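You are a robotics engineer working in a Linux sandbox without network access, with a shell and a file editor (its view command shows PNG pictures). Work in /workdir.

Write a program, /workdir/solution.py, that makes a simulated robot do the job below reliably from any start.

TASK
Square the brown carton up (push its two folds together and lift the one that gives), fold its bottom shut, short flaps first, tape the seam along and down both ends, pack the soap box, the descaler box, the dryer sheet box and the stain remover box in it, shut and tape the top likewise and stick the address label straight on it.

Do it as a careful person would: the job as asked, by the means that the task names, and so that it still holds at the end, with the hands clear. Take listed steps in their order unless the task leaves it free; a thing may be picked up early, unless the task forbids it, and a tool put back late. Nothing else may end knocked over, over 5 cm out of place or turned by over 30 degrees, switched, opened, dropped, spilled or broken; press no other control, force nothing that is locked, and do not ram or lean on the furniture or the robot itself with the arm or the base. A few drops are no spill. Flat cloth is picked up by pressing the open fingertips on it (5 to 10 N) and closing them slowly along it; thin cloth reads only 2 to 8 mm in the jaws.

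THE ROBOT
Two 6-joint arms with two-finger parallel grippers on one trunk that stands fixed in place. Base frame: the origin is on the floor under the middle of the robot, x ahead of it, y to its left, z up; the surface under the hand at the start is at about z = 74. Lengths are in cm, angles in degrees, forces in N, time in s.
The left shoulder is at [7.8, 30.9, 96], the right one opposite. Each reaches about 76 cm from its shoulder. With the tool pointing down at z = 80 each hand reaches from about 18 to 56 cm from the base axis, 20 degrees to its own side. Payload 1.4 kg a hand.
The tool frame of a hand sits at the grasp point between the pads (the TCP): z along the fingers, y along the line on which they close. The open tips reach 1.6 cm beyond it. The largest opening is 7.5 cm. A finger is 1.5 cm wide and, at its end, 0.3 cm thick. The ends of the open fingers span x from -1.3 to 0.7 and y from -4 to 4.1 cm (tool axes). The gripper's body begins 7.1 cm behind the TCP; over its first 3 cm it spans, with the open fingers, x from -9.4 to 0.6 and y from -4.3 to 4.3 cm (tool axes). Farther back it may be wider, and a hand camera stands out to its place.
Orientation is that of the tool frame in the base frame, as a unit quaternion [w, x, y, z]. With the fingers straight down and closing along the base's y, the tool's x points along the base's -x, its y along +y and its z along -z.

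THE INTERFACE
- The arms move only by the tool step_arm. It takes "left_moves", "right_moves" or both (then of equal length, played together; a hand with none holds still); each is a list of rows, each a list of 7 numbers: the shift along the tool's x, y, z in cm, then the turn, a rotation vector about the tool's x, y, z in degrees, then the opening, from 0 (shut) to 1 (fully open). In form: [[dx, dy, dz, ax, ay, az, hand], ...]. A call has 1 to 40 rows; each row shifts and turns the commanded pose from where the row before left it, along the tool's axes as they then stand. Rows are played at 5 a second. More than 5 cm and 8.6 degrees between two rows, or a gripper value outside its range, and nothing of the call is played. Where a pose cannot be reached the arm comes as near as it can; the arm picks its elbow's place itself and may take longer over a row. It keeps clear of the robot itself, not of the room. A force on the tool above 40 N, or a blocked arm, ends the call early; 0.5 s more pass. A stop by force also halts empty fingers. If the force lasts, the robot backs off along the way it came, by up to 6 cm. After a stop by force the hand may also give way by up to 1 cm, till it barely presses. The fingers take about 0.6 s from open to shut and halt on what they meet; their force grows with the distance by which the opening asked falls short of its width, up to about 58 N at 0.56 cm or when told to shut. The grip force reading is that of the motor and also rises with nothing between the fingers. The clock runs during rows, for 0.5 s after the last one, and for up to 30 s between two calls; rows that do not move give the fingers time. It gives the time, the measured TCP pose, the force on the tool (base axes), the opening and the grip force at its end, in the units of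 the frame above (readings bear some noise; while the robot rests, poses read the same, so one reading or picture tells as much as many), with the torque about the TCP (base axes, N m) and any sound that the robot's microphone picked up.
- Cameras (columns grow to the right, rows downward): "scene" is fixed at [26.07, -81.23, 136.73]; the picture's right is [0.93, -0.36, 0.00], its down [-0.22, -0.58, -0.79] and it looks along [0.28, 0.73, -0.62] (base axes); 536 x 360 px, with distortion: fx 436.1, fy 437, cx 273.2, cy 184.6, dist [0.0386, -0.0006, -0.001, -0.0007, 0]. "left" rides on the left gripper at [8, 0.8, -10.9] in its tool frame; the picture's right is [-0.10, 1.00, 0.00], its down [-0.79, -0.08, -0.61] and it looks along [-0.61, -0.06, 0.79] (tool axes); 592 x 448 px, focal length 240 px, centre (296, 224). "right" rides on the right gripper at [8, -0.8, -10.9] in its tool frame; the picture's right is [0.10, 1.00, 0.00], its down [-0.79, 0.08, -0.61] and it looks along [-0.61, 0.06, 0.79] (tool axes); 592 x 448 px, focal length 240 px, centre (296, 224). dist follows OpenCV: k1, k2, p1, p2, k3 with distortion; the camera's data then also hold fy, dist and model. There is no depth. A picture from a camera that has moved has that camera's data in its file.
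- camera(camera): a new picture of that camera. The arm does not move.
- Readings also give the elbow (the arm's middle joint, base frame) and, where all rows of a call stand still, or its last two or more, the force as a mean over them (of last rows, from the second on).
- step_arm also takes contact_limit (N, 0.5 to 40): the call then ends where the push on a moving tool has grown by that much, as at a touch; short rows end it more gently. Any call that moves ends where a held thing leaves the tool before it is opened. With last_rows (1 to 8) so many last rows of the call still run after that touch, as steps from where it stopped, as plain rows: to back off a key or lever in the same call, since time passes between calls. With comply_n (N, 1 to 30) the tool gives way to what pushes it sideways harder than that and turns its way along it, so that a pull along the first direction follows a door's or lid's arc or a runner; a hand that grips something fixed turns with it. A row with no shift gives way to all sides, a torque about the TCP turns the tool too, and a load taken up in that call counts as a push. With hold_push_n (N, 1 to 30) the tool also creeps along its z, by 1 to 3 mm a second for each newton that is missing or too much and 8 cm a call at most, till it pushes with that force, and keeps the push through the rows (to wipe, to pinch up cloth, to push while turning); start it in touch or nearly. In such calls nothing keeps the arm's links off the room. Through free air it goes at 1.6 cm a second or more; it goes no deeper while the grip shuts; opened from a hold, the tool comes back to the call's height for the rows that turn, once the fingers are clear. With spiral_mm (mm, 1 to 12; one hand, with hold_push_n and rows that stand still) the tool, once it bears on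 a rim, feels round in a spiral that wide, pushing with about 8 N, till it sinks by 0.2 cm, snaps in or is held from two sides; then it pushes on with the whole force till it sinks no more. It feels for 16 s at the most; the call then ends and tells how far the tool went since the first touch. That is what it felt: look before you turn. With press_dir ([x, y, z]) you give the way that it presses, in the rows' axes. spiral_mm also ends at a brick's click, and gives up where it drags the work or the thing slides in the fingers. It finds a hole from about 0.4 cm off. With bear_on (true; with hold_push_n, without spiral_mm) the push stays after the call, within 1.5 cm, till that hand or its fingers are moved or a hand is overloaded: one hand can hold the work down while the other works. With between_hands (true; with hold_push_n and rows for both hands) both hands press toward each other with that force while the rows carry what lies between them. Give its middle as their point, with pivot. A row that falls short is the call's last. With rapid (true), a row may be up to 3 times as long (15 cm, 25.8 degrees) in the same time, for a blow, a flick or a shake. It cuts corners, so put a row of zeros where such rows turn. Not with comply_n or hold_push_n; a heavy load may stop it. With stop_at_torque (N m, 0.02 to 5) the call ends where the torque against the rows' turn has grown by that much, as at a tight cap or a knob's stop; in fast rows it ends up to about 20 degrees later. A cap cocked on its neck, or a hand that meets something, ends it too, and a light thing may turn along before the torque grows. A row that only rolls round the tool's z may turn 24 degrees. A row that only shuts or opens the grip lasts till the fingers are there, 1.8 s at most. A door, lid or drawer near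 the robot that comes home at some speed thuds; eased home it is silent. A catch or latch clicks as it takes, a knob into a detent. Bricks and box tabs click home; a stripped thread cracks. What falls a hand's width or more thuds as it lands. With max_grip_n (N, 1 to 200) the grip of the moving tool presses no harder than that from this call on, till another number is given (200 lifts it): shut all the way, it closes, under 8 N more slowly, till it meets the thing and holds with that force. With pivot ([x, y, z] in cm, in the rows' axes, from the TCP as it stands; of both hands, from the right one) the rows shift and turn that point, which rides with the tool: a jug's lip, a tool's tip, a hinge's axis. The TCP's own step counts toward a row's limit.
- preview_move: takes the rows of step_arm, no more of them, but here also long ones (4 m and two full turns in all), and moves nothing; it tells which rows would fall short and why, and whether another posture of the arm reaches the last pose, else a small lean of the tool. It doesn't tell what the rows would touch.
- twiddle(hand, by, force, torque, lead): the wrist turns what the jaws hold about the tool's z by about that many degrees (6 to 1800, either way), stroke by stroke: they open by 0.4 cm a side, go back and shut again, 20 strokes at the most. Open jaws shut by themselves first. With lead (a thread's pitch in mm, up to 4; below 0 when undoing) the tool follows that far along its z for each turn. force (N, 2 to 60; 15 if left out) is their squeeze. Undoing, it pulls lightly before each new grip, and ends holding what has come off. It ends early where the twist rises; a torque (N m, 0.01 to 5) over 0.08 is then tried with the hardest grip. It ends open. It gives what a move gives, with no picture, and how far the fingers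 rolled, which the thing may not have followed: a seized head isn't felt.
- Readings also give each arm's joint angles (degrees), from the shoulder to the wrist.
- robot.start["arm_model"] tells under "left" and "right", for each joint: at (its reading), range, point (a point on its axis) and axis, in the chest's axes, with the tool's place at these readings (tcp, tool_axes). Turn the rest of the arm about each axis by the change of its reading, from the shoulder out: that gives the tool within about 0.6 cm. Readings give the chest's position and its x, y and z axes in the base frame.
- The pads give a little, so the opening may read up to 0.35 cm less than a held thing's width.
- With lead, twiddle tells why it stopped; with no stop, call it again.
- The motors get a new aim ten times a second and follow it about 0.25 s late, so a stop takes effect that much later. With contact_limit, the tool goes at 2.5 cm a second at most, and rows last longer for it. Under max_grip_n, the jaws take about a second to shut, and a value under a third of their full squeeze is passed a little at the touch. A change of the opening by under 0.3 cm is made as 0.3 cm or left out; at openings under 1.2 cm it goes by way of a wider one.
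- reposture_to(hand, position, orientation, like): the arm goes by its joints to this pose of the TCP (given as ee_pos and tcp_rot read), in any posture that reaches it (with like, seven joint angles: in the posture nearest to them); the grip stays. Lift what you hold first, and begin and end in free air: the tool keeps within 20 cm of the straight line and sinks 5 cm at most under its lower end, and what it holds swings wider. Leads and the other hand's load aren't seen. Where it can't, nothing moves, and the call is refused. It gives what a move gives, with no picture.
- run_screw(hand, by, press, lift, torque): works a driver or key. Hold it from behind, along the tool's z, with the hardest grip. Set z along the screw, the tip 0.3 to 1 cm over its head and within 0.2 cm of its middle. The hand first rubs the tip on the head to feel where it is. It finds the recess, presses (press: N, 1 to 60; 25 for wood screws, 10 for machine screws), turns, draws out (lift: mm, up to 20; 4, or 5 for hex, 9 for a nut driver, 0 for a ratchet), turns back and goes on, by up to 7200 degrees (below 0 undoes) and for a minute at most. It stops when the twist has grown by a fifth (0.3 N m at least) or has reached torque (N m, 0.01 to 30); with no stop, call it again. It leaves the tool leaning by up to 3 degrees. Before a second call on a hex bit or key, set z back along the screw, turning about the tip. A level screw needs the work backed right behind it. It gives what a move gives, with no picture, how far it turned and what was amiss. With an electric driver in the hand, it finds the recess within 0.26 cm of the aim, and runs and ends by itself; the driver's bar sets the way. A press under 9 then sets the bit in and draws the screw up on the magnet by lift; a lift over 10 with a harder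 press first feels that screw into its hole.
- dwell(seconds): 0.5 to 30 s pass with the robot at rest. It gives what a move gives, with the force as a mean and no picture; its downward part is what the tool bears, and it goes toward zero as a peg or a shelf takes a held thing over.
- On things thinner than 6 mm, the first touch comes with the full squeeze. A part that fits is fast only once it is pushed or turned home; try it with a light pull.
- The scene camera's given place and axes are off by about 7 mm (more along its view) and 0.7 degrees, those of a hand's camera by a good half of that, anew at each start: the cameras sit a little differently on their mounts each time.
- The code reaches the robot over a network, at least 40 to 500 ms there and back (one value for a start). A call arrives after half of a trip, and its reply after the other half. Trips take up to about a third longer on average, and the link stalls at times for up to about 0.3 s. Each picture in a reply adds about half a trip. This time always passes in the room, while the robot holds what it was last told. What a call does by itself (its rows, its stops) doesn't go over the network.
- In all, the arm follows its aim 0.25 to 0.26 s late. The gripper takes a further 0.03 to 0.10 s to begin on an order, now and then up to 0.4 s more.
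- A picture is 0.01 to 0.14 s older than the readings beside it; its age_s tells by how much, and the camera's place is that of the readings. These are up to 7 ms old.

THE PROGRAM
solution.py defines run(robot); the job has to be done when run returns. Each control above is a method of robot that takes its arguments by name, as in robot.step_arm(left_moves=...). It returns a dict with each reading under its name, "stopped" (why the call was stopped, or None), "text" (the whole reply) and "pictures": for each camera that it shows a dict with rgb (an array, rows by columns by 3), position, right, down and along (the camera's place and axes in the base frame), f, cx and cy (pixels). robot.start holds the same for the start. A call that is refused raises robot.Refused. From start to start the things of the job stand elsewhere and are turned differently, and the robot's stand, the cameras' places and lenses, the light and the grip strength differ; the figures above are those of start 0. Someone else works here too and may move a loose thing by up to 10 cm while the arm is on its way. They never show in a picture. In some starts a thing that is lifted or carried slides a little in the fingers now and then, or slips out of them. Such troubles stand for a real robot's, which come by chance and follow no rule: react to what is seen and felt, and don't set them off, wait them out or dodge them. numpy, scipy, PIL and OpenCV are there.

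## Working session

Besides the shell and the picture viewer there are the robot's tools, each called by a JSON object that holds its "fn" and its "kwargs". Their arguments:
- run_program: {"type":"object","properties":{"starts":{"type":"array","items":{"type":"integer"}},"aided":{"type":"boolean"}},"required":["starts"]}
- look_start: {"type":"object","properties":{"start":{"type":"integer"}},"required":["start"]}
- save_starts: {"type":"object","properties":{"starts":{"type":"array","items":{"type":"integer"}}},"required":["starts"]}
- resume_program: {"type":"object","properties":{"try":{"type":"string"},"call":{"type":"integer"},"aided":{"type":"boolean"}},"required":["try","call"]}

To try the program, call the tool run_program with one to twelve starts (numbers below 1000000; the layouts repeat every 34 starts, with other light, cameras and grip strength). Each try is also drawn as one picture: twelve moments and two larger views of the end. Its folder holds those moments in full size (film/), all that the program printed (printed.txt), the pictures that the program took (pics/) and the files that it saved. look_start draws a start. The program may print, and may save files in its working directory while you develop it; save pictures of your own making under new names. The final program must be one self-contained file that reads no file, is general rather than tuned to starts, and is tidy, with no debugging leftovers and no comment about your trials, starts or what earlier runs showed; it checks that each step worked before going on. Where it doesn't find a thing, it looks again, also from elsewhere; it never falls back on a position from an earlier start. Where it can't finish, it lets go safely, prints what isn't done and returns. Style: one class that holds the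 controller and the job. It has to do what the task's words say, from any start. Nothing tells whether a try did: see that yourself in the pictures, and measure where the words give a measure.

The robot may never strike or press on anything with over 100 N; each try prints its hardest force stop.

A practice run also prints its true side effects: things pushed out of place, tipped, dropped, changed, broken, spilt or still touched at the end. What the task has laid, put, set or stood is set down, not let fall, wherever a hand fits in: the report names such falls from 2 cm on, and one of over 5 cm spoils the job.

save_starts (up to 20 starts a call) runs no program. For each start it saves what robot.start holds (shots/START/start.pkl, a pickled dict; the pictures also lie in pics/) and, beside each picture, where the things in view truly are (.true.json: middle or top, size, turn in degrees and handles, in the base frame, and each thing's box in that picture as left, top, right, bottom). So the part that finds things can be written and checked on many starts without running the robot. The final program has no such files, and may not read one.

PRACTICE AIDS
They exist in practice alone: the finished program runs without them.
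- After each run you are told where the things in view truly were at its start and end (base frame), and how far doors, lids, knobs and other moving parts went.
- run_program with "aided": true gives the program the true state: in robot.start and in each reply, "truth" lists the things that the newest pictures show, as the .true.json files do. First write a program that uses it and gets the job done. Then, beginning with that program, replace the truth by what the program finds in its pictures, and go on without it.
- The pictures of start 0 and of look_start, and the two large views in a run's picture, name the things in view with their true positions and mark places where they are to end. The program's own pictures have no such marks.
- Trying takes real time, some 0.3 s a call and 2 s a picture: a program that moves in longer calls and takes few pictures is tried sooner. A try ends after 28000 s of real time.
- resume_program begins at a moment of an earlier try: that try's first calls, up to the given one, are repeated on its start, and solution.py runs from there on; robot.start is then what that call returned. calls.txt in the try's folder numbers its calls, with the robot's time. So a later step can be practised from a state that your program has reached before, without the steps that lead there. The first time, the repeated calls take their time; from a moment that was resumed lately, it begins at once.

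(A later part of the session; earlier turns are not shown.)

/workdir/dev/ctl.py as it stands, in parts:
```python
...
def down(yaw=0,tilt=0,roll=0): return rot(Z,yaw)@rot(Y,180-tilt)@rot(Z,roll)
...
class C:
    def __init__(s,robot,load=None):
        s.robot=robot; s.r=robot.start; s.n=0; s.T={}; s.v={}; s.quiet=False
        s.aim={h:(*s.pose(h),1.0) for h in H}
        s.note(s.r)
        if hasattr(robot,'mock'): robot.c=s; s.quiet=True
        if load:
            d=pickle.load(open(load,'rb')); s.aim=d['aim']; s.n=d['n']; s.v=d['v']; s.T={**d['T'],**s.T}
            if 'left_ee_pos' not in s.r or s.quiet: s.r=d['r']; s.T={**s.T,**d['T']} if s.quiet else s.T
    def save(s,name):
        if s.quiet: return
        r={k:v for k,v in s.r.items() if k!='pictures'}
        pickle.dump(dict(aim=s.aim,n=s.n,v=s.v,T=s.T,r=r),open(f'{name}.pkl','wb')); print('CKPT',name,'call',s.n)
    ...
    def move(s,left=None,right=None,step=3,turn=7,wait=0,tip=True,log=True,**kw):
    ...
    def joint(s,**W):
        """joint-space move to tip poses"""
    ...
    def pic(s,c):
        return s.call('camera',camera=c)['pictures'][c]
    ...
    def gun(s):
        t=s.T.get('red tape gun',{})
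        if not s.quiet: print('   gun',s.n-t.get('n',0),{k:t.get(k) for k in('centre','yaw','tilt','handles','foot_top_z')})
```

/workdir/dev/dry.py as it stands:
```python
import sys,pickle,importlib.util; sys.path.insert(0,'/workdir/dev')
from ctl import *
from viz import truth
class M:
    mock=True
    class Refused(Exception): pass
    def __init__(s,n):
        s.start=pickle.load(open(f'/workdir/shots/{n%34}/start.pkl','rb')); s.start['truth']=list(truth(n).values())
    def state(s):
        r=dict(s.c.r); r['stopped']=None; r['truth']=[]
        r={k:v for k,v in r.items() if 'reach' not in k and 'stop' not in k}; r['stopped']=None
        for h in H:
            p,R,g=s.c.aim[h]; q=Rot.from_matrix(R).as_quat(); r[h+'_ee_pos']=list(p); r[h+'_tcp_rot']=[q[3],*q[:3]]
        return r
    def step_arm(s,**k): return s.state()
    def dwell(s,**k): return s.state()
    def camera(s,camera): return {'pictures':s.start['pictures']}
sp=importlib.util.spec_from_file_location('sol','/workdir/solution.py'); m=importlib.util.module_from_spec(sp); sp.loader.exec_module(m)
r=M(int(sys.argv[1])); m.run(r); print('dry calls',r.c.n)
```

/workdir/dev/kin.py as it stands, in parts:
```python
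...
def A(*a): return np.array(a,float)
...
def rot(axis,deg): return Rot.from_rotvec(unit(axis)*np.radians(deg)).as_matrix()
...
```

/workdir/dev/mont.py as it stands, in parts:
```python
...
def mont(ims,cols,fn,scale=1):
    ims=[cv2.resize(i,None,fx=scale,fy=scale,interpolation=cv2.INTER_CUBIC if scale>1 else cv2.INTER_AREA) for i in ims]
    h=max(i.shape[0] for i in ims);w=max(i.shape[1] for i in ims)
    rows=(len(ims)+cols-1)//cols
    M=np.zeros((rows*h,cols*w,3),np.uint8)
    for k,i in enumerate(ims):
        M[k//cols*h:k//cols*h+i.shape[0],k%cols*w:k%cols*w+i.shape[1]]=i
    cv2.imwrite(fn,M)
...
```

View /workdir/tmp/m.png

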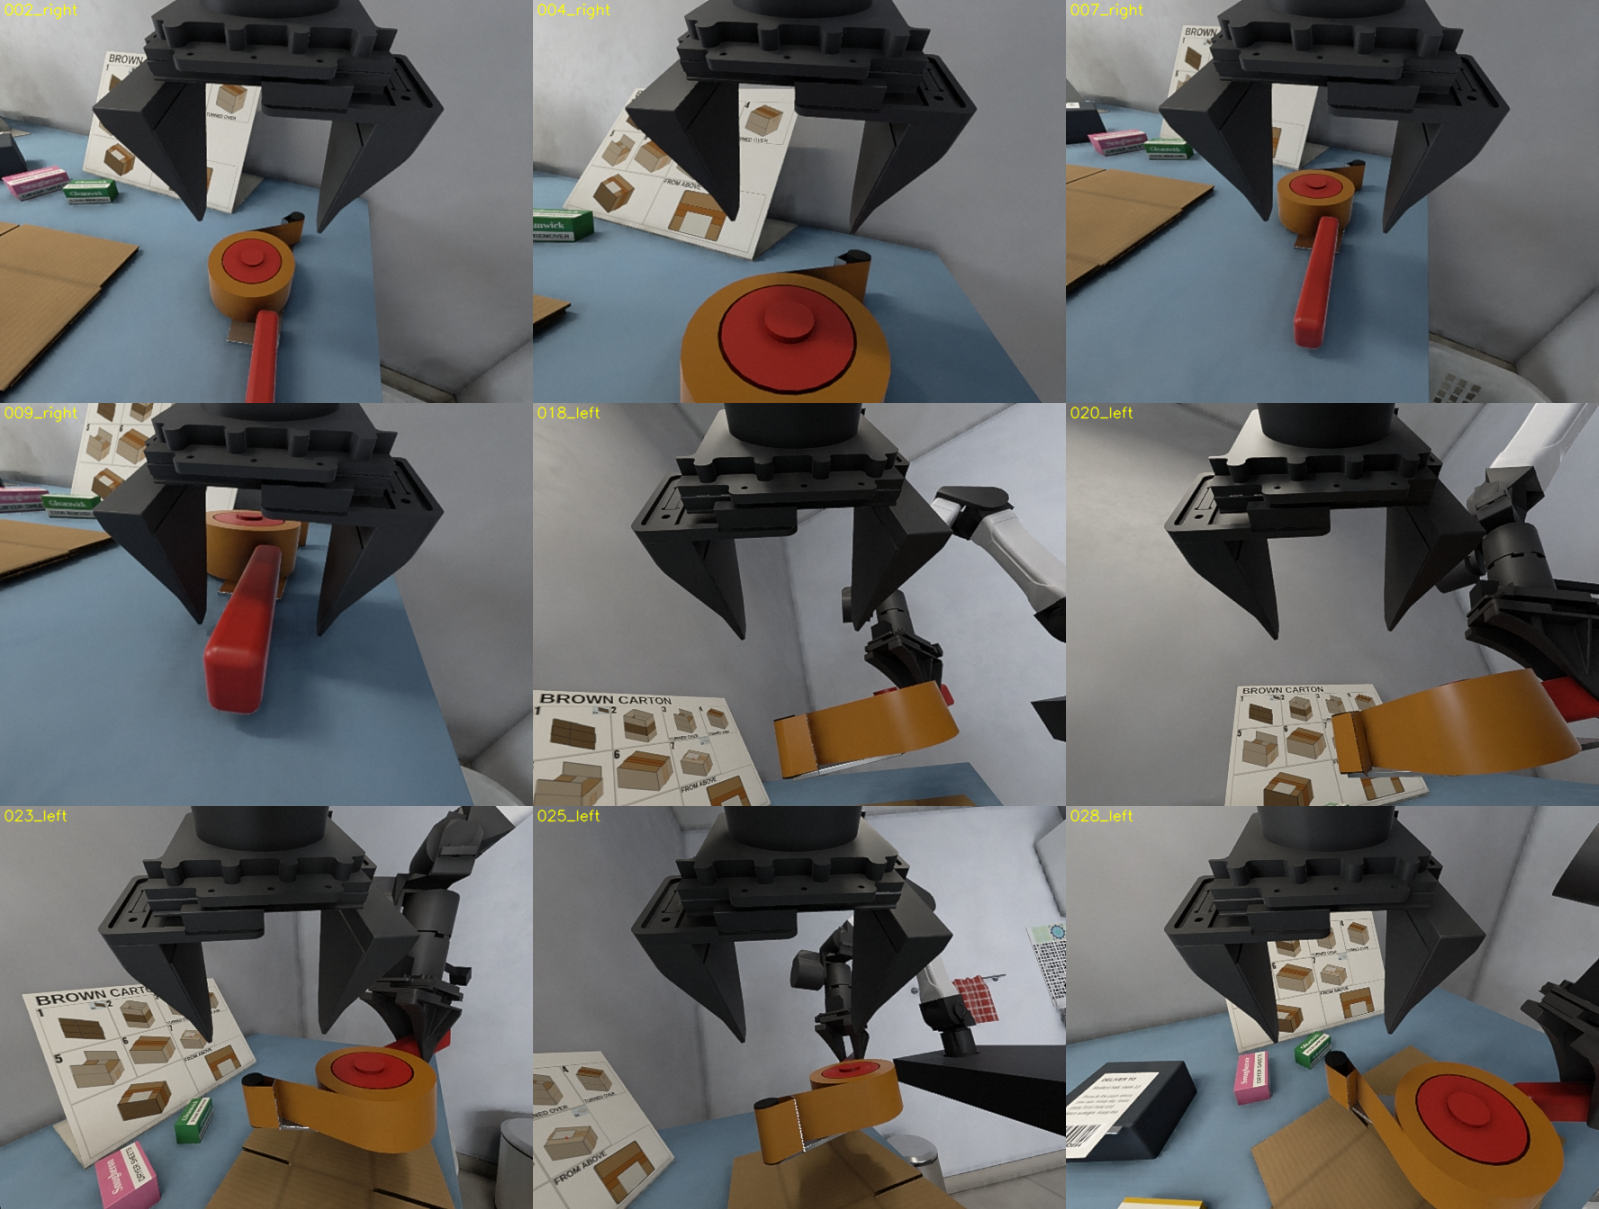

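```bash
cd /workdir; sed -i "s/if hasattr(robot,'mock')/if type(robot).__name__=='M'/" dev/ctl.py
cat > solution.py <<'E'
import sys; sys.path.insert(0,'/workdir/dev')
from ctl import *
def run(robot):
    c=C(robot)
    t=c.T['red tape gun']; F=rot(Z,t['yaw']); o=A(*t['handles'][0])
    P=lambda x,y,z:o+F@A(x,y,z)
    c.joint(right=(P(-2,0,8),F@down(0,20),1))
    c.move(right=(P(2.5,0,-2.2),F@down(0,20),1),step=1.5); c.gun()
    c.move(right=(None,None,0),wait=4); c.gun()
    c.save('a')
    c.move(right=(P(2.5,0,3),),step=1,wait=3); c.gun()
    R=down(90,20)
    c.move(right=((36,-12,78),R),step=2,turn=4,wait=3); c.pic('scene'); c.gun()
    for p,R in (((36,3,88),down(-90,-15)),((36,1,83),down(-90,-5)),((40,5,81),down(0,0)),((38,-8,90),down(-90,0)),((30,4,80),down(0,40))):
        c.joint(left=(p,R,1)); c.pic('left'); c.gun()
    c.save('b')
E
python3 dev/dry.py 18
```

```text
  !! 13 left margin -11.2 [-52.8  68.9  13.8  97.3   0.   37.2]
  !! 15 left margin -2.9 [-53.2  65.2  22.2  90.9  -2.4  30.8]
dry calls 16
```

{"fn": "run_program", "kwargs": {"starts": [18], "aided": true}}

```text
start 18: the program ran to its end; ended at 29 s after 16 calls; force stops 0; side effects: parcel gun is still touched; picture: runs/015_start18/film.png
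truly, at the start (base frame, cm): brown carton middle [42.3, -4.7, 74.2], turned -80.0 degrees; soap box middle [47.8, 17.3, 75.6], turned 61.0 degrees; brown carton inside top [37.9, -5.5, 81.8], turned -80.0 degrees; descaler box middle [39.7, 28.0, 76.1], turned -88.0 degrees; dryer sheet box middle [64.6, 5.1, 75.8], turned -11.0 degrees; stain remover box middle [66.8, -7.3, 75.8], turned -59.0 degrees; address label middle [61.8, 23.3, 81.5], turned -114.0 degrees; pump housing middle [42.5, 51.0, 77.2], turned -90.0 degrees; pump gasket middle [49.9, 71.0, 81.3], turned -90.0 degrees; red tape gun middle [57.1, -47.3, 76.9], turned 15.0 degrees; scrap tray middle [54.4, 52.0, 75.2], turned -90.0 degrees; brown carton right bottom flap middle [37.1, -23.9, 74.4], turned to -0.0 degrees (shut 90.0, open 0.0); brown carton back bottom flap middle [36.2, -21.0, 75.1], turned to 0.0 degrees (shut 90.0, open 0.0); brown carton right wall middle [45.5, -22.4, 74.4], turned to 2.0 degrees (shut 90.0, open 0.0); brown carton back wall middle [45.0, -19.4, 75.1], turned to 178.0 degrees (shut 90.0, open 0.0); brown carton back top flap middle [53.7, -17.8, 75.1], turned to 0.0 degrees (shut 90.0, open 0.0)
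truly, at the end (base frame, cm): soap box middle [47.8, 17.3, 75.6], turned 61.0 degrees; brown carton inside top [28.1, 0.6, 81.8], turned -42.0 degrees; descaler box middle [39.7, 28.0, 76.1], turned -88.0 degrees; dryer sheet box middle [64.6, 5.1, 75.8], turned -11.0 degrees; stain remover box middle [66.8, -7.3, 75.8], turned -59.0 degrees; address label middle [61.8, 23.3, 81.5], turned -114.0 degrees; brown carton back bottom flap middle [36.2, -12.8, 75.1], turned to 0.0 degrees (shut 90.0, open 0.0); red tape gun middle [33.8, -5.6, 78.8], turned 90.0 degrees; brown carton back wall middle [42.2, -6.2, 75.1], turned to 178.0 degrees (shut 90.0, open 0.0); brown carton back top flap middle [48.1, 0.4, 75.1], turned to 0.5 degrees (shut 90.0, open 0.0); brown carton front bottom flap middle [25.1, -2.7, 74.2], turned to 0.0 degrees (shut 90.0, open 0.0); brown carton left wall middle [28.8, 5.9, 74.8], turned to 2.0 degrees (shut 90.0, open 0.0); brown carton front top flap middle [37.0, 10.5, 74.2], turned to -0.0 degrees (shut 90.0, open 0.0); brown carton left top flap middle [34.5, 12.2, 74.8], turned to 0.4 degrees (shut 90.0, open 0.0); brown carton left bottom flap middle [23.1, -0.4, 74.8], turned to 0.0 degrees (shut 90.0, open 0.0); label feeder middle [64.1, 22.3, 77.7], turned -114.0 degrees
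truly, parts that move: brown carton right bottom flap turns from 90 (shut) to 0 (open) degrees: -0 at the start, -0 to -0 on the way, -0 at the end; brown carton back bottom flap turns from 90 (shut) to 0 (open) degrees: 0 at the start, 0 to 0 on the way, 0 at the end; brown carton right wall turns from 90 (shut) to 0 (open) degrees: 2 at the start, 2 to 2 on the way, 2 at the end; brown carton back wall turns from 90 (shut) to 0 (open) degrees: 178 at the start, 178 to 178 on the way, 178 at the end; brown carton back top flap turns from 90 (shut) to 0 (open) degrees: 0 at the start, 0 to 0.5 on the way, 0.5 at the end; brown carton front bottom flap turns from 90 (shut) to 0 (open) degrees: 0 at the start, 0 to 0 on the way, 0 at the end; brown carton left bottom flap turns from 90 (shut) to 0 (open) degrees: 0 at the start, 0 to 0 on the way, 0 at the end; brown carton left wall turns from 90 (shut) to 0 (open) degrees: 2 at the start, 2 to 2 on the way, 2 at the end
0.2  0.2] 0d F[ 3. -3.  1.] g7.50
#2 R tip[ 50.6 -50.8  74.8] e[-0.3 -0.   0.1] 0d F[-2.  0.  1.] g7.50
   gun 0 {'centre': [57.1, -47.3, 76.9], 'yaw': 15.0, 'tilt': 0, 'handles': [[48.5, -51.4, 76.9]], 'foot_top_z': [74.0, 79.8]}
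#3 R tip[ 50.8 -50.8  74.9] e[-0.1 -0.1  0.2] 0d F[-0. -0.  1.] g2.19
   gun 0 {'centre': [57.1, -47.5, 76.9], 'yaw': 16.0, 'tilt': 0, 'handles': [[48.6, -51.8, 76.9]], 'foot_top_z': [74.0, 79.8]}
CKPT a call 3
#4 R tip[ 48.7 -50.2  77.3] e[-2.1  0.6 -2.5] 5d F[-1. -0. -5.] g2.18
   gun 0 {'centre': [55.1, -47.0, 78.6], 'yaw': 15.0, 'tilt': 5, 'handles': [[46.5, -51.1, 79.3]], 'foot_top_z': [74.3, 82.9]}
#5 R tip[ 35.4 -13.1  77.3] e[-0.6 -1.1 -0.7] 3d F[-1. -1. -4.] g2.18
   gun 0 {'centre': [33.8, -5.6, 78.8], 'yaw': 90.0, 'tilt': 4, 'handles': [[35.5, -15.0, 79.4]], 'foot_top_z': [74.8, 82.8]}
   {'left hand out of reach, approached as far as the arm can': 'row 17 (row 17: the arm would meet the other arm; short by 0.4 cm and 1.0 degrees)'}
  STOP None
#7 L tip[38.2  5.8 88.7] e[0. 0. 0.] 0d F[-2.  3. -0.] g7.50
   gun 0 {'centre': [33.8, -5.6, 78.8], 'yaw': 90.0, 'tilt': 4, 'handles': [[35.5, -15.0, 79.4]], 'foot_top_z': [74.8, 82.8]}
   {'left hand out of reach, approached as far as the arm can': 'row 1 (row 1: the arm would meet the other arm; short by 2.5 cm and 3.0 degrees)'}
  STOP None
#9 L tip[38.2  5.7 88.6] e[0. 0. 0.] 0d F[-1.  0. -0.] g7.50
   gun 0 {'centre': [33.8, -5.6, 78.8], 'yaw': 90.0, 'tilt': 4, 'handles': [[35.5, -15.0, 79.4]], 'foot_top_z': [74.8, 82.8]}
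#11 L tip[39.8  5.5 81. ] e[-0.2  0.5  0. ] 1d F[ 1. -2.  4.] g7.50
   gun 0 {'centre': [33.8, -5.6, 78.8], 'yaw': 90.0, 'tilt': 4, 'handles': [[35.5, -14.9, 79.4]], 'foot_top_z': [74.8, 82.8]}
  !! 13 left margin -11.2 [-52.8  68.9  13.8  97.3   0.   37.2]
   {'left hand out of reach, approached as far as the arm can': 'row 7 (row 7: the arm would meet the other arm; short by 0.5 cm and 3.0 degrees)'}
  STOP None
#13 L tip[39.4 -0.3 85.1] e[0. 0. 0.] 0d F[-2.  2.  0.] g7.50
   gun 0 {'centre': [33.8, -5.6, 78.8], 'yaw': 90.0, 'tilt': 4, 'handles': [[35.5, -14.9, 79.4]], 'foot_top_z': [74.8, 82.8]}
   {'left hand out of reach, approached as far as the arm can': 'row 1 (row 1: the arm would meet the other arm; short by 0.5 cm and 3.0 degrees)'}
  STOP None
#15 L tip[39.3 -0.4 85. ] e[0. 0. 0.] 0d F[ 3. -2.  3.] g7.49
   gun 0 {'centre': [33.8, -5.6, 78.8], 'yaw': 90.0, 'tilt': 4, 'handles': [[35.4, -15.0, 79.4]], 'foot_top_z': [74.8, 82.8]}
CKPT b call 16
```

```bash
cd /workdir; ls; cat dev/kin.py; cat dev/ctl.py
```

```text
dev
pics
runs
shots
solution.py
start0
tmp
tools_mont.py
import numpy as np
from scipy.spatial.transform import Rotation as Rot
def A(*a): return np.array(a,float)
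def unit(v): v=np.asarray(v,float); return v/np.linalg.norm(v)
def rot(axis,deg): return Rot.from_rotvec(unit(axis)*np.radians(deg)).as_matrix()
X,Y,Z=np.eye(3)
SIDE={'left':1,'right':-1}
LO=A(-148,-88,2,-88,-88,-118); HI=A(148,118,175,88,88,118)
def fk(h,q):
    """q: yaw(left-handed free), shoulder, elbow, pitch, swing, roll (own convention)"""
    q=np.radians(q)
    Rz=rot(Z,np.degrees(q[0]))
    r=2+26.4*np.sin(q[1]); z=96+26.4*np.cos(q[1]); el=A(r,0,z)
    a=q[1]+q[2]
    r+=24.5*np.sin(a)-6*np.cos(a); z+=24.5*np.cos(a)+6*np.sin(a); j4=A(r,0,z)
    a+=q[3]
    r+=7.4*np.sin(a); z+=7.4*np.cos(a)
    R=rot(Y,np.degrees(a))@rot(X,np.degrees(q[4]))@rot(Z,np.degrees(q[5]))
    w=A(r,0,z)
    b=A(6,30*SIDE[h],0)
    return b+Rz@(w+R@A(4.4,0,16.62)),Rz@R,[b+Rz@v for v in (el,j4,w)]
def ik(h,p,R):
    w=p-R@A(4.4,0,16.62)-A(6,30*SIDE[h],96)
    q0=np.degrees(np.arctan2(w[1],w[0]))
    M=rot(Z,-q0)@R
    a=np.arctan2(M[0,2],M[2,2])
    if a<-np.pi/2: a+=2*np.pi
    q4=-np.degrees(np.arcsin(np.clip(M[1,2],-1,1)))
    q5=np.degrees(np.arctan2(M[1,0],M[1,1]))
    r=np.hypot(w[0],w[1])-2-7.4*np.sin(a); z=w[2]-7.4*np.cos(a)
    d=np.hypot(r,z); L1=26.4; L2=np.hypot(24.5,6)
    c=(d*d-L1*L1-L2*L2)/(2*L1*L2)
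    over=max(0,d-(L1+L2))
    e=np.arccos(np.clip(c,-1,1))
    q1=np.arctan2(r,z)-np.arctan2(L2*np.sin(e),L1+L2*np.cos(e))
    q2=e+np.arctan2(6,24.5)
    q=A(q0,np.degrees(q1),np.degrees(q2),np.degrees(a-q1-q2),q4,q5)
    lo=LO.copy(); lo[2]=25
    m=min((q-lo).min(),(HI-q).min())-over*5
    return q,m
def quat2R(q): return Rot.from_quat([q[1],q[2],q[3],q[0]]).as_matrix()
def frame(z,x):
    z=unit(z); x=unit(np.asarray(x,float)-z*np.dot(x,z)); return np.column_stack([x,np.cross(z,x),z])
if __name__=='__main__':
    import pickle
    for s in [0,5,18]:
        d=pickle.load(open(f'/workdir/shots/{s}/start.pkl','rb'))
        for h in SIDE:
            p=A(*d[h+'_ee_pos']);R=quat2R(d[h+'_tcp_rot'])
            q,m=ik(h,p,R); print(h,q.round(1),d[h+'_joint angles'],(fk(h,q)[0]-p).round(2))
import sys,os,pickle,json; sys.path.insert(0,'/workdir/dev')
from kin import *
import cv2
np.set_printoptions(precision=1,suppress=True,linewidth=200)
H=('left','right')
TIP=A(-0.3,0,1.6)
def down(yaw=0,tilt=0,roll=0): return rot(Z,yaw)@rot(Y,180-tilt)@rot(Z,roll)
def slerp(R0,R1,t): return R0@Rot.from_rotvec(Rot.from_matrix(R0.T@R1).as_rotvec()*t).as_matrix()
def angle(R0,R1): return np.degrees(Rot.from_matrix(R0.T@R1).magnitude())
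KP=A(80,80,80,10,10,10)
def jac(h,q,off=TIP):
    p,R,_=fk(h,q); p=p+R@off; J=np.zeros((6,6))
    for i in range(6):
        d=np.zeros(6); d[i]=1e-3
        p1,R1,_=fk(h,q+d); J[:3,i]=(p1+R1@off-p)/np.radians(1e-3)/100
        J[3:,i]=Rot.from_matrix(R1@R.T).as_rotvec()/np.radians(1e-3)
    return J
def lean(h,p,R,F,off=TIP):
    '''tip aim at which the hand, standing at p,R, pushes with F'''
    q=ik(h,p-R@off,R)[0]
    p1,R1,_=fk(h,q+np.degrees(jac(h,q,off)[:3].T@np.array(F,float)/KP))
    return p1+R1@off,R1
def readlog(f):
    L=[]
    with open(f,'rb') as o:
        while True:
            try: L.append(pickle.load(o))
            except EOFError: return L
class C:
    def __init__(s,robot,load=None):
        s.robot=robot; s.r=robot.start; s.n=0; s.T={}; s.v={}; s.quiet=False
        s.aim={h:(*s.pose(h),1.0) for h in H}
        s.note(s.r)
        if type(robot).__name__=='M': robot.c=s; s.quiet=True
        if load:
            d=pickle.load(open(load,'rb')); s.aim=d['aim']; s.n=d['n']; s.v=d['v']; s.T={**d['T'],**s.T}
            if 'left_ee_pos' not in s.r or s.quiet: s.r=d['r']; s.T={**s.T,**d['T']} if s.quiet else s.T
    def save(s,name):
        if s.quiet: return
        r={k:v for k,v in s.r.items() if k!='pictures'}
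        pickle.dump(dict(aim=s.aim,n=s.n,v=s.v,T=s.T,r=r),open(f'{name}.pkl','wb')); print('CKPT',name,'call',s.n)
    def note(s,r):
        for t in r.get('truth',[]): s.T[t['name']]=dict(t,n=s.n)
    def call(s,f,**kw):
        r=getattr(s.robot,f)(**kw); s.n+=1; s.note(r)
        if 'left_ee_pos' in r:
            s.r=r
            if not s.quiet:
              with open('log.pkl','ab') as o: pickle.dump((s.n,dict(s.aim),{k:v for k,v in r.items() if k!='pictures'}),o)
        return r
    def pose(s,h): return A(*s.r[h+'_ee_pos']),quat2R(s.r[h+'_tcp_rot'])
    def tip(s,h): p,R=s.pose(h); return p+R@TIP
    def force(s,h): return A(*s.r[h+'_force'])
    def sync(s,h): s.aim[h]=(*s.pose(h),s.aim[h][2])
    def play(s,P,**kw):
        """P: hand -> list of (p,R,g), one a row"""
        n=len(next(iter(P.values())))
        for h in P:
            m=min(ik(h,p,R)[1] for p,R,g in P[h])
            if m<1: print('  !!',s.n+1,h,'margin %.1f'%m,min((ik(h,p,R) for p,R,g in P[h]),key=lambda a:a[1])[0])
        for i in range(0,n,40):
            args={}
            for h in P:
                seq=[s.aim[h]]+P[h][i:i+40]
                args[h+'_moves']=[[*map(float,a[1].T@(b[0]-a[0])),*map(float,np.degrees(Rot.from_matrix(a[1].T@b[1]).as_rotvec())),float(b[2])] for a,b in zip(seq,seq[1:])]
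                s.aim[h]=seq[-1]
            r=s.call('step_arm',**args,**kw)
            extra={k:v for k,v in r.items() if not k.startswith(('left_','right_','chest')) and k not in('t','text','truth','pictures','stopped','arm_model','stops so far') and 'joints allow' not in k}
            if extra: print('  ',str(extra)[:250])
            if r['stopped'] or any('out of reach' in k for k in r):
                print('  STOP',r['stopped'])
                for h in P: s.sync(h)
                return False
        return True
    def move(s,left=None,right=None,step=3,turn=7,wait=0,tip=True,log=True,**kw):
        W={h:(w if isinstance(w,list) else [w]) for h,w in(('left',left),('right',right)) if w is not None}
        off=TIP if tip is True else (A(0,0,0) if tip is False else tip)
        P={h:[] for h in W}; cur={h:(s.aim[h][0]+s.aim[h][1]@off,*s.aim[h][1:]) for h in W}
        for k in range(max(map(len,W.values()))):
            nxt={}
            for h in W:
                w=tuple(W[h][min(k,len(W[h])-1)])+(None,None)
                nxt[h]=tuple(c if a is None else (np.array(a,float) if j<2 else a) for j,(a,c) in enumerate(zip(w,cur[h])))
            n=int(np.ceil(max(max(np.linalg.norm(nxt[h][0]-cur[h][0])/step,angle(cur[h][1],nxt[h][1])/turn,1) for h in W)-1e-6))
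            for h in W:
                for j in range(1,n+1):
                    R=slerp(cur[h][1],nxt[h][1],j/n)
                    P[h].append((cur[h][0]+(nxt[h][0]-cur[h][0])*j/n-R@off,R,cur[h][2]+(nxt[h][2]-cur[h][2])*j/n))
            cur=nxt
        for h in W: P[h]+=[P[h][-1]]*wait
        ok=s.play(P,**kw)
        if log: s.log(*W)
        return ok
    def joint(s,**W):
        """joint-space move to tip poses"""
        Q={}
        for h,w in W.items():
            Q[h]=(ik(h,*s.aim[h][:2])[0],ik(h,np.array(w[0],float)-w[1]@TIP,w[1])[0],w[2] if len(w)>2 else s.aim[h][2])
        n=2
        while True:
            P={h:[(*fk(h,a+(b-a)*j/n)[:2],g) for j in range(n+1)] for h,(a,b,g) in Q.items()}
            if all(np.linalg.norm(a[0]-b[0])<3.5 and angle(a[1],b[1])<7.5 for h in P for a,b in zip(P[h],P[h][1:])): break
            n+=1
        ok=s.play({h:P[h][1:] for h in P}); s.log(*W); return ok
    def log(s,*hs):
        o=f'#{s.n}'
        for h in hs or H:
            p,R=s.pose(h)
            o+=f' {h[0].upper()} tip{s.tip(h)} e{p-s.aim[h][0]} {angle(R,s.aim[h][1]):.0f}d F{s.force(h).round(0)} g{s.r[h+"_finger_gap"]:.2f}'
        if not s.quiet: print(o)
    def pic(s,c):
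        return s.call('camera',camera=c)['pictures'][c]
    def carton(s):
        o=''
        for n,t in sorted(s.T.items()):
            if t['n']==s.n and n.startswith('brown carton'):
                k=''.join(w[0] if w!='bottom' else 'B' for w in n.split()[2:])
                if 'now' in t: o+=f' {k}:{t["now"]:.0f}'
                elif k=='': o+=f' c{t["centre"]} y{t["yaw"]:.0f} t{t["tilt"]}'
                else: o+=f' in{t["top"]} y{t["yaw"]:.0f}'
        if not s.quiet: print('   carton',o)
    def gun(s):
        t=s.T.get('red tape gun',{})
        if not s.quiet: print('   gun',s.n-t.get('n',0),{k:t.get(k) for k in('centre','yaw','tilt','handles','foot_top_z')})
```

```bash
cd /workdir; cat solution.py; cat dev/dry.py dev/mont.py dev/viz.py; ls runs runs/015_start18 runs/015_start18/pics
```

```text
import sys; sys.path.insert(0,'/workdir/dev')
from ctl import *
def run(robot):
    c=C(robot)
    t=c.T['red tape gun']; F=rot(Z,t['yaw']); o=A(*t['handles'][0])
    P=lambda x,y,z:o+F@A(x,y,z)
    c.joint(right=(P(-2,0,8),F@down(0,20),1))
    c.move(right=(P(2.5,0,-2.2),F@down(0,20),1),step=1.5); c.gun()
    c.move(right=(None,None,0),wait=4); c.gun()
    c.save('a')
    c.move(right=(P(2.5,0,3),),step=1,wait=3); c.gun()
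    R=down(90,20)
    c.move(right=((36,-12,78),R),step=2,turn=4,wait=3); c.pic('scene'); c.gun()
    for p,R in (((36,3,88),down(-90,-15)),((36,1,83),down(-90,-5)),((40,5,81),down(0,0)),((38,-8,90),down(-90,0)),((30,4,80),down(0,40))):
        c.joint(left=(p,R,1)); c.pic('left'); c.gun()
    c.save('b')
import sys,pickle,importlib.util; sys.path.insert(0,'/workdir/dev')
from ctl import *
from viz import truth
class M:
    mock=True
    class Refused(Exception): pass
    def __init__(s,n):
        s.start=pickle.load(open(f'/workdir/shots/{n%34}/start.pkl','rb')); s.start['truth']=list(truth(n).values())
    def state(s):
        r=dict(s.c.r); r['stopped']=None; r['truth']=[]
        r={k:v for k,v in r.items() if 'reach' not in k and 'stop' not in k}; r['stopped']=None
        for h in H:
            p,R,g=s.c.aim[h]; q=Rot.from_matrix(R).as_quat(); r[h+'_ee_pos']=list(p); r[h+'_tcp_rot']=[q[3],*q[:3]]
        return r
    def step_arm(s,**k): return s.state()
    def dwell(s,**k): return s.state()
    def camera(s,camera): return {'pictures':s.start['pictures']}
sp=importlib.util.spec_from_file_location('sol','/workdir/solution.py'); m=importlib.util.module_from_spec(sp); sp.loader.exec_module(m)
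r=M(int(sys.argv[1])); m.run(r); print('dry calls',r.c.n)
import cv2,numpy as np,sys,glob
def mont(ims,cols,fn,scale=1):
    ims=[cv2.resize(i,None,fx=scale,fy=scale,interpolation=cv2.INTER_CUBIC if scale>1 else cv2.INTER_AREA) for i in ims]
    h=max(i.shape[0] for i in ims);w=max(i.shape[1] for i in ims)
    rows=(len(ims)+cols-1)//cols
    M=np.zeros((rows*h,cols*w,3),np.uint8)
    for k,i in enumerate(ims):
        M[k//cols*h:k//cols*h+i.shape[0],k%cols*w:k%cols*w+i.shape[1]]=i
    cv2.imwrite(fn,M)
if __name__=='__main__':
    # mont.py cols scale files...
    ims=[]
    for f in sys.argv[3:]:
        im=cv2.imread(f)
        if f.endswith(('left.png','right.png')): im=cv2.rotate(im,cv2.ROTATE_180)
        cv2.putText(im,f.split('/')[-1][:-4],(4,16),0,0.55,(0,255,255),1,cv2.LINE_AA)
        ims.append(im)
    mont(ims,int(sys.argv[1]),'/workdir/tmp/m.png',float(sys.argv[2]))
import sys; sys.path.insert(0,'/workdir/dev')
from kin import *
import cv2,json,pickle
from mont import mont
def loadpic(f):
    p=json.load(open(f[:-4]+'.json')); p={k:(np.array(v) if isinstance(v,list) else v) for k,v in p.items()}
    p['rgb']=cv2.imread(f)[:,:,::-1].copy(); return p
def proj(p,P):
    P=np.atleast_2d(P)-p['position']
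    x,y,z=P@p['right'],P@p['down'],P@p['along']
    z=np.maximum(z,0.5)
    x=x/z;y=y/z
    if 'dist' in p:
        k1,k2,p1,p2,k3=p['dist']; r2=x*x+y*y; f=1+k1*r2+k2*r2*r2
        x,y=x*f+2*p1*x*y+p2*(r2+2*x*x),y*f+p1*(r2+2*y*y)+2*p2*x*y
    return np.stack([p['f']*x+p['cx'],p.get('fy',p['f'])*y+p['cy']],1)
def backz(p,uv,z):
    uv=np.atleast_2d(uv).astype(float)
    d=(uv[:,0:1]-p['cx'])/p['f']*p['right']+(uv[:,1:2]-p['cy'])/p.get('fy',p['f'])*p['down']+p['along']
    return p['position']+d*((z-p['position'][2])/d[:,2:3])
def truth(s):
    T={}
    for c in ['scene','right','left']:
        for t in json.load(open(f'/workdir/shots/{s%34}/pics/000_{c}.true.json'))['things']: T[t['name']]=t
    return T
def boxedges(c,size,R):
    S=[np.array(c)+R@(np.array(size)/2*A(i,j,k)) for i in(-1,1) for j in (-1,1) for k in (-1,1)]
    return [(S[a],S[b]) for a in range(8) for b in range(a) if bin(a^b).count('1')==1]
def draw(p,im,edges,col=(0,255,0),s=1):
    for a,b in edges:
        P=np.linspace(a,b,8)
        if ((P-p['position'])@p['along']).min()<1: continue
        uv=(proj(p,P)+0.5)*s-0.5
        cv2.polylines(im,[(uv*16).astype(np.int32)],False,col,1,cv2.LINE_AA,4)
def truthedges(T):
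    E=[]
    for n,t in T.items():
        if n.endswith(('box','label')): E+=boxedges(t['centre'],t['size'],rot(Z,t['yaw']))
    t=T['brown carton inside'];R=rot(Z,t['yaw']);c=A(*t['top'][:2],74.6)+R@A(7.5,4.45,0)
    E+=boxedges(c,(36,24.8,1.1),R)
    return E
if __name__=='__main__':
    ims=[]
    for s in [0,1,2,3,4,5,6,7,9]:
        p=loadpic(f'/workdir/shots/{s}/pics/000_right.png'); im=p['rgb'][:,:,::-1].copy()
        draw(p,im,truthedges(truth(s))); ims.append(im[60:330])
    mont(ims,3,'/workdir/tmp/m.png',0.9)
runs:
003_start0
004_start18
005_start3
006_start3
007_start3
008_start3
009_start3
010_start3
011_start3
012_start3
013_start18
014_start18
015_start18

runs/015_start18:
a.pkl
b.pkl
calls.txt
film
film.png
log.pkl
pics
printed.txt
solution.py

runs/015_start18/pics:
000_left.json
000_left.png
000_right.json
000_right.png
000_scene.json
000_scene.png
008_scene.json
008_scene.png
010_left.json
010_left.png
013_left.json
013_left.png
015_left.json
015_left.png
018_left.json
018_left.png
020_left.json
020_left.png
```

```bash
cd /workdir; python dev/mont.py 3 0.9 runs/015_start18/pics/010_left.png runs/015_start18/pics/013_left.png runs/015_start18/pics/015_left.png runs/015_start18/pics/018_left.png runs/015_start18/pics/020_left.png runs/015_start18/pics/008_scene.png; cat runs/015_start18/printed.txt
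```

```text
#1 R tip[ 46.6 -52.1  85.1] e[ 0.  -0.2  0.2] 0d F[ 3. -3.  1.] g7.50
#2 R tip[ 50.6 -50.8  74.8] e[-0.3 -0.   0.1] 0d F[-2.  0.  1.] g7.50
   gun 0 {'centre': [57.1, -47.3, 76.9], 'yaw': 15.0, 'tilt': 0, 'handles': [[48.5, -51.4, 76.9]], 'foot_top_z': [74.0, 79.8]}
#3 R tip[ 50.8 -50.8  74.9] e[-0.1 -0.1  0.2] 0d F[-0. -0.  1.] g2.19
   gun 0 {'centre': [57.1, -47.5, 76.9], 'yaw': 16.0, 'tilt': 0, 'handles': [[48.6, -51.8, 76.9]], 'foot_top_z': [74.0, 79.8]}
CKPT a call 3
#4 R tip[ 48.7 -50.2  77.3] e[-2.1  0.6 -2.5] 5d F[-1. -0. -5.] g2.18
   gun 0 {'centre': [55.1, -47.0, 78.6], 'yaw': 15.0, 'tilt': 5, 'handles': [[46.5, -51.1, 79.3]], 'foot_top_z': [74.3, 82.9]}
#5 R tip[ 35.4 -13.1  77.3] e[-0.6 -1.1 -0.7] 3d F[-1. -1. -4.] g2.18
   gun 0 {'centre': [33.8, -5.6, 78.8], 'yaw': 90.0, 'tilt': 4, 'handles': [[35.5, -15.0, 79.4]], 'foot_top_z': [74.8, 82.8]}
   {'left hand out of reach, approached as far as the arm can': 'row 17 (row 17: the arm would meet the other arm; short by 0.4 cm and 1.0 degrees)'}
  STOP None
#7 L tip[38.2  5.8 88.7] e[0. 0. 0.] 0d F[-2.  3. -0.] g7.50
   gun 0 {'centre': [33.8, -5.6, 78.8], 'yaw': 90.0, 'tilt': 4, 'handles': [[35.5, -15.0, 79.4]], 'foot_top_z': [74.8, 82.8]}
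   {'left hand out of reach, approached as far as the arm can': 'row 1 (row 1: the arm would meet the other arm; short by 2.5 cm and 3.0 degrees)'}
  STOP None
#9 L tip[38.2  5.7 88.6] e[0. 0. 0.] 0d F[-1.  0. -0.] g7.50
   gun 0 {'centre': [33.8, -5.6, 78.8], 'yaw': 90.0, 'tilt': 4, 'handles': [[35.5, -15.0, 79.4]], 'foot_top_z': [74.8, 82.8]}
#11 L tip[39.8  5.5 81. ] e[-0.2  0.5  0. ] 1d F[ 1. -2.  4.] g7.50
   gun 0 {'centre': [33.8, -5.6, 78.8], 'yaw': 90.0, 'tilt': 4, 'handles': [[35.5, -14.9, 79.4]], 'foot_top_z': [74.8, 82.8]}
  !! 13 left margin -11.2 [-52.8  68.9  13.8  97.3   0.   37.2]
   {'left hand out of reach, approached as far as the arm can': 'row 7 (row 7: the arm would meet the other arm; short by 0.5 cm and 3.0 degrees)'}
  STOP None
#13 L tip[39.4 -0.3 85.1] e[0. 0. 0.] 0d F[-2.  2.  0.] g7.50
   gun 0 {'centre': [33.8, -5.6, 78.8], 'yaw': 90.0, 'tilt': 4, 'handles': [[35.5, -14.9, 79.4]], 'foot_top_z': [74.8, 82.8]}
   {'left hand out of reach, approached as far as the arm can': 'row 1 (row 1: the arm would meet the other arm; short by 0.5 cm and 3.0 degrees)'}
  STOP None
#15 L tip[39.3 -0.4 85. ] e[0. 0. 0.] 0d F[ 3. -2.  3.] g7.49
   gun 0 {'centre': [33.8, -5.6, 78.8], 'yaw': 90.0, 'tilt': 4, 'handles': [[35.4, -15.0, 79.4]], 'foot_top_z': [74.8, 82.8]}
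CKPT b call 16
```

View /workdir/tmp/m.png

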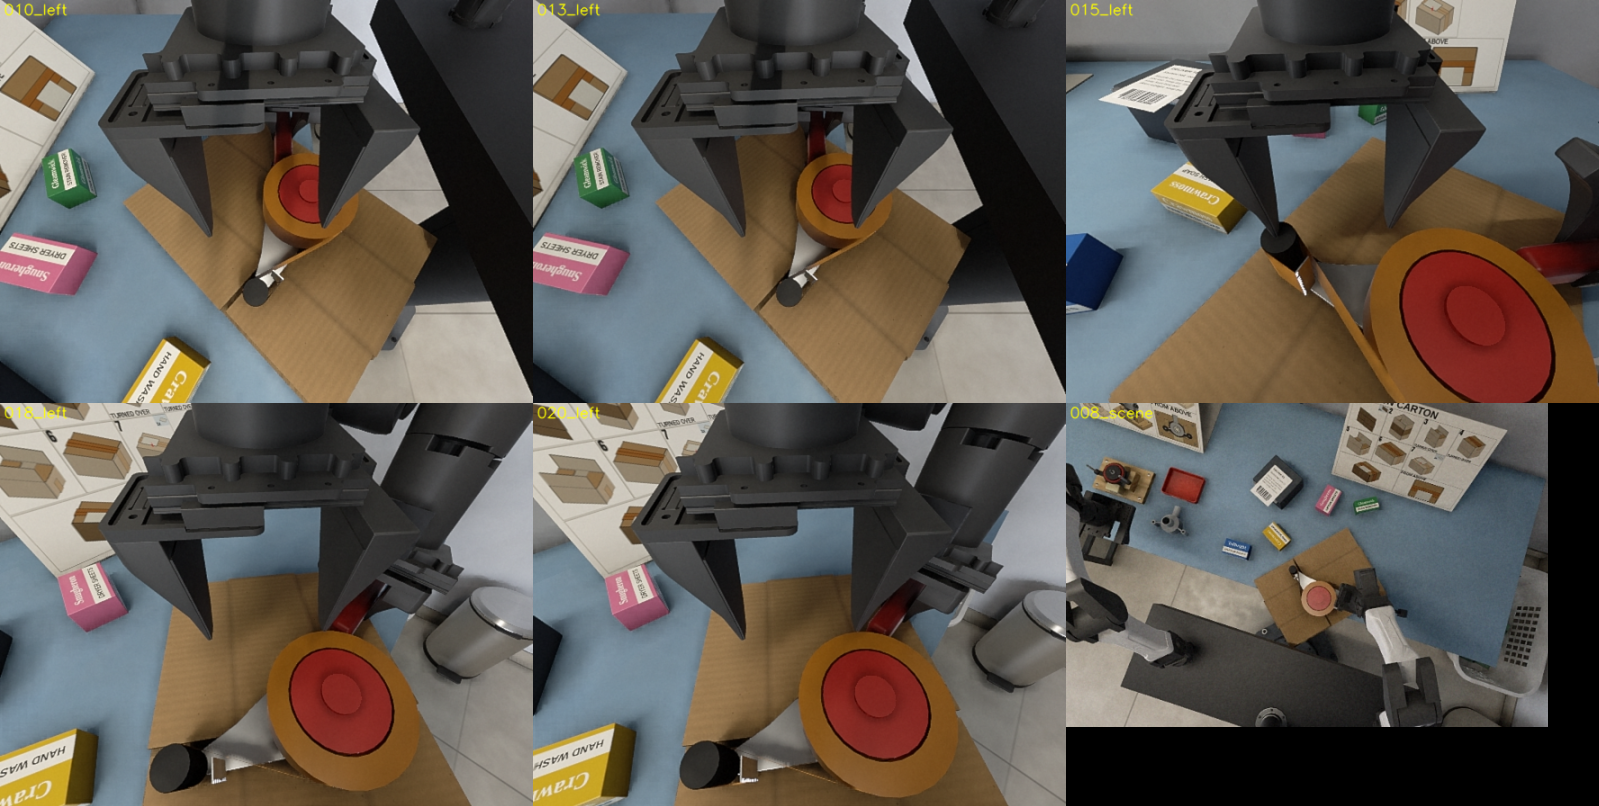

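```bash
cd /workdir; python - <<'E'
import cv2,numpy as np,sys
sys.path.insert(0,'dev')
from mont import mont
def c(f,x,y,w,h,s):
    im=cv2.rotate(cv2.imread(f),cv2.ROTATE_180)[y:y+h,x:x+w]
    return cv2.resize(im,None,fx=s,fy=s,interpolation=cv2.INTER_CUBIC)
d='runs/015_start18/pics/'
mont([c(d+'010_left.png',250,230,140,120,5),c(d+'015_left.png',195,235,140,120,5),c(d+'018_left.png',155,328,140,120,5),c(d+'018_left.png',150,228,350,220,2)],2,'tmp/m.png')
E
ls runs/014_start18/pics
```

```text
000_left.json
000_left.png
000_right.json
000_right.png
000_scene.json
000_scene.png
002_right.json
002_right.png
004_right.json
004_right.png
007_right.json
007_right.png
009_right.json
009_right.png
018_left.json
018_left.png
020_left.json
020_left.png
023_left.json
023_left.png
025_left.json
025_left.png
028_left.json
028_left.png
029_scene.json
029_scene.png
```

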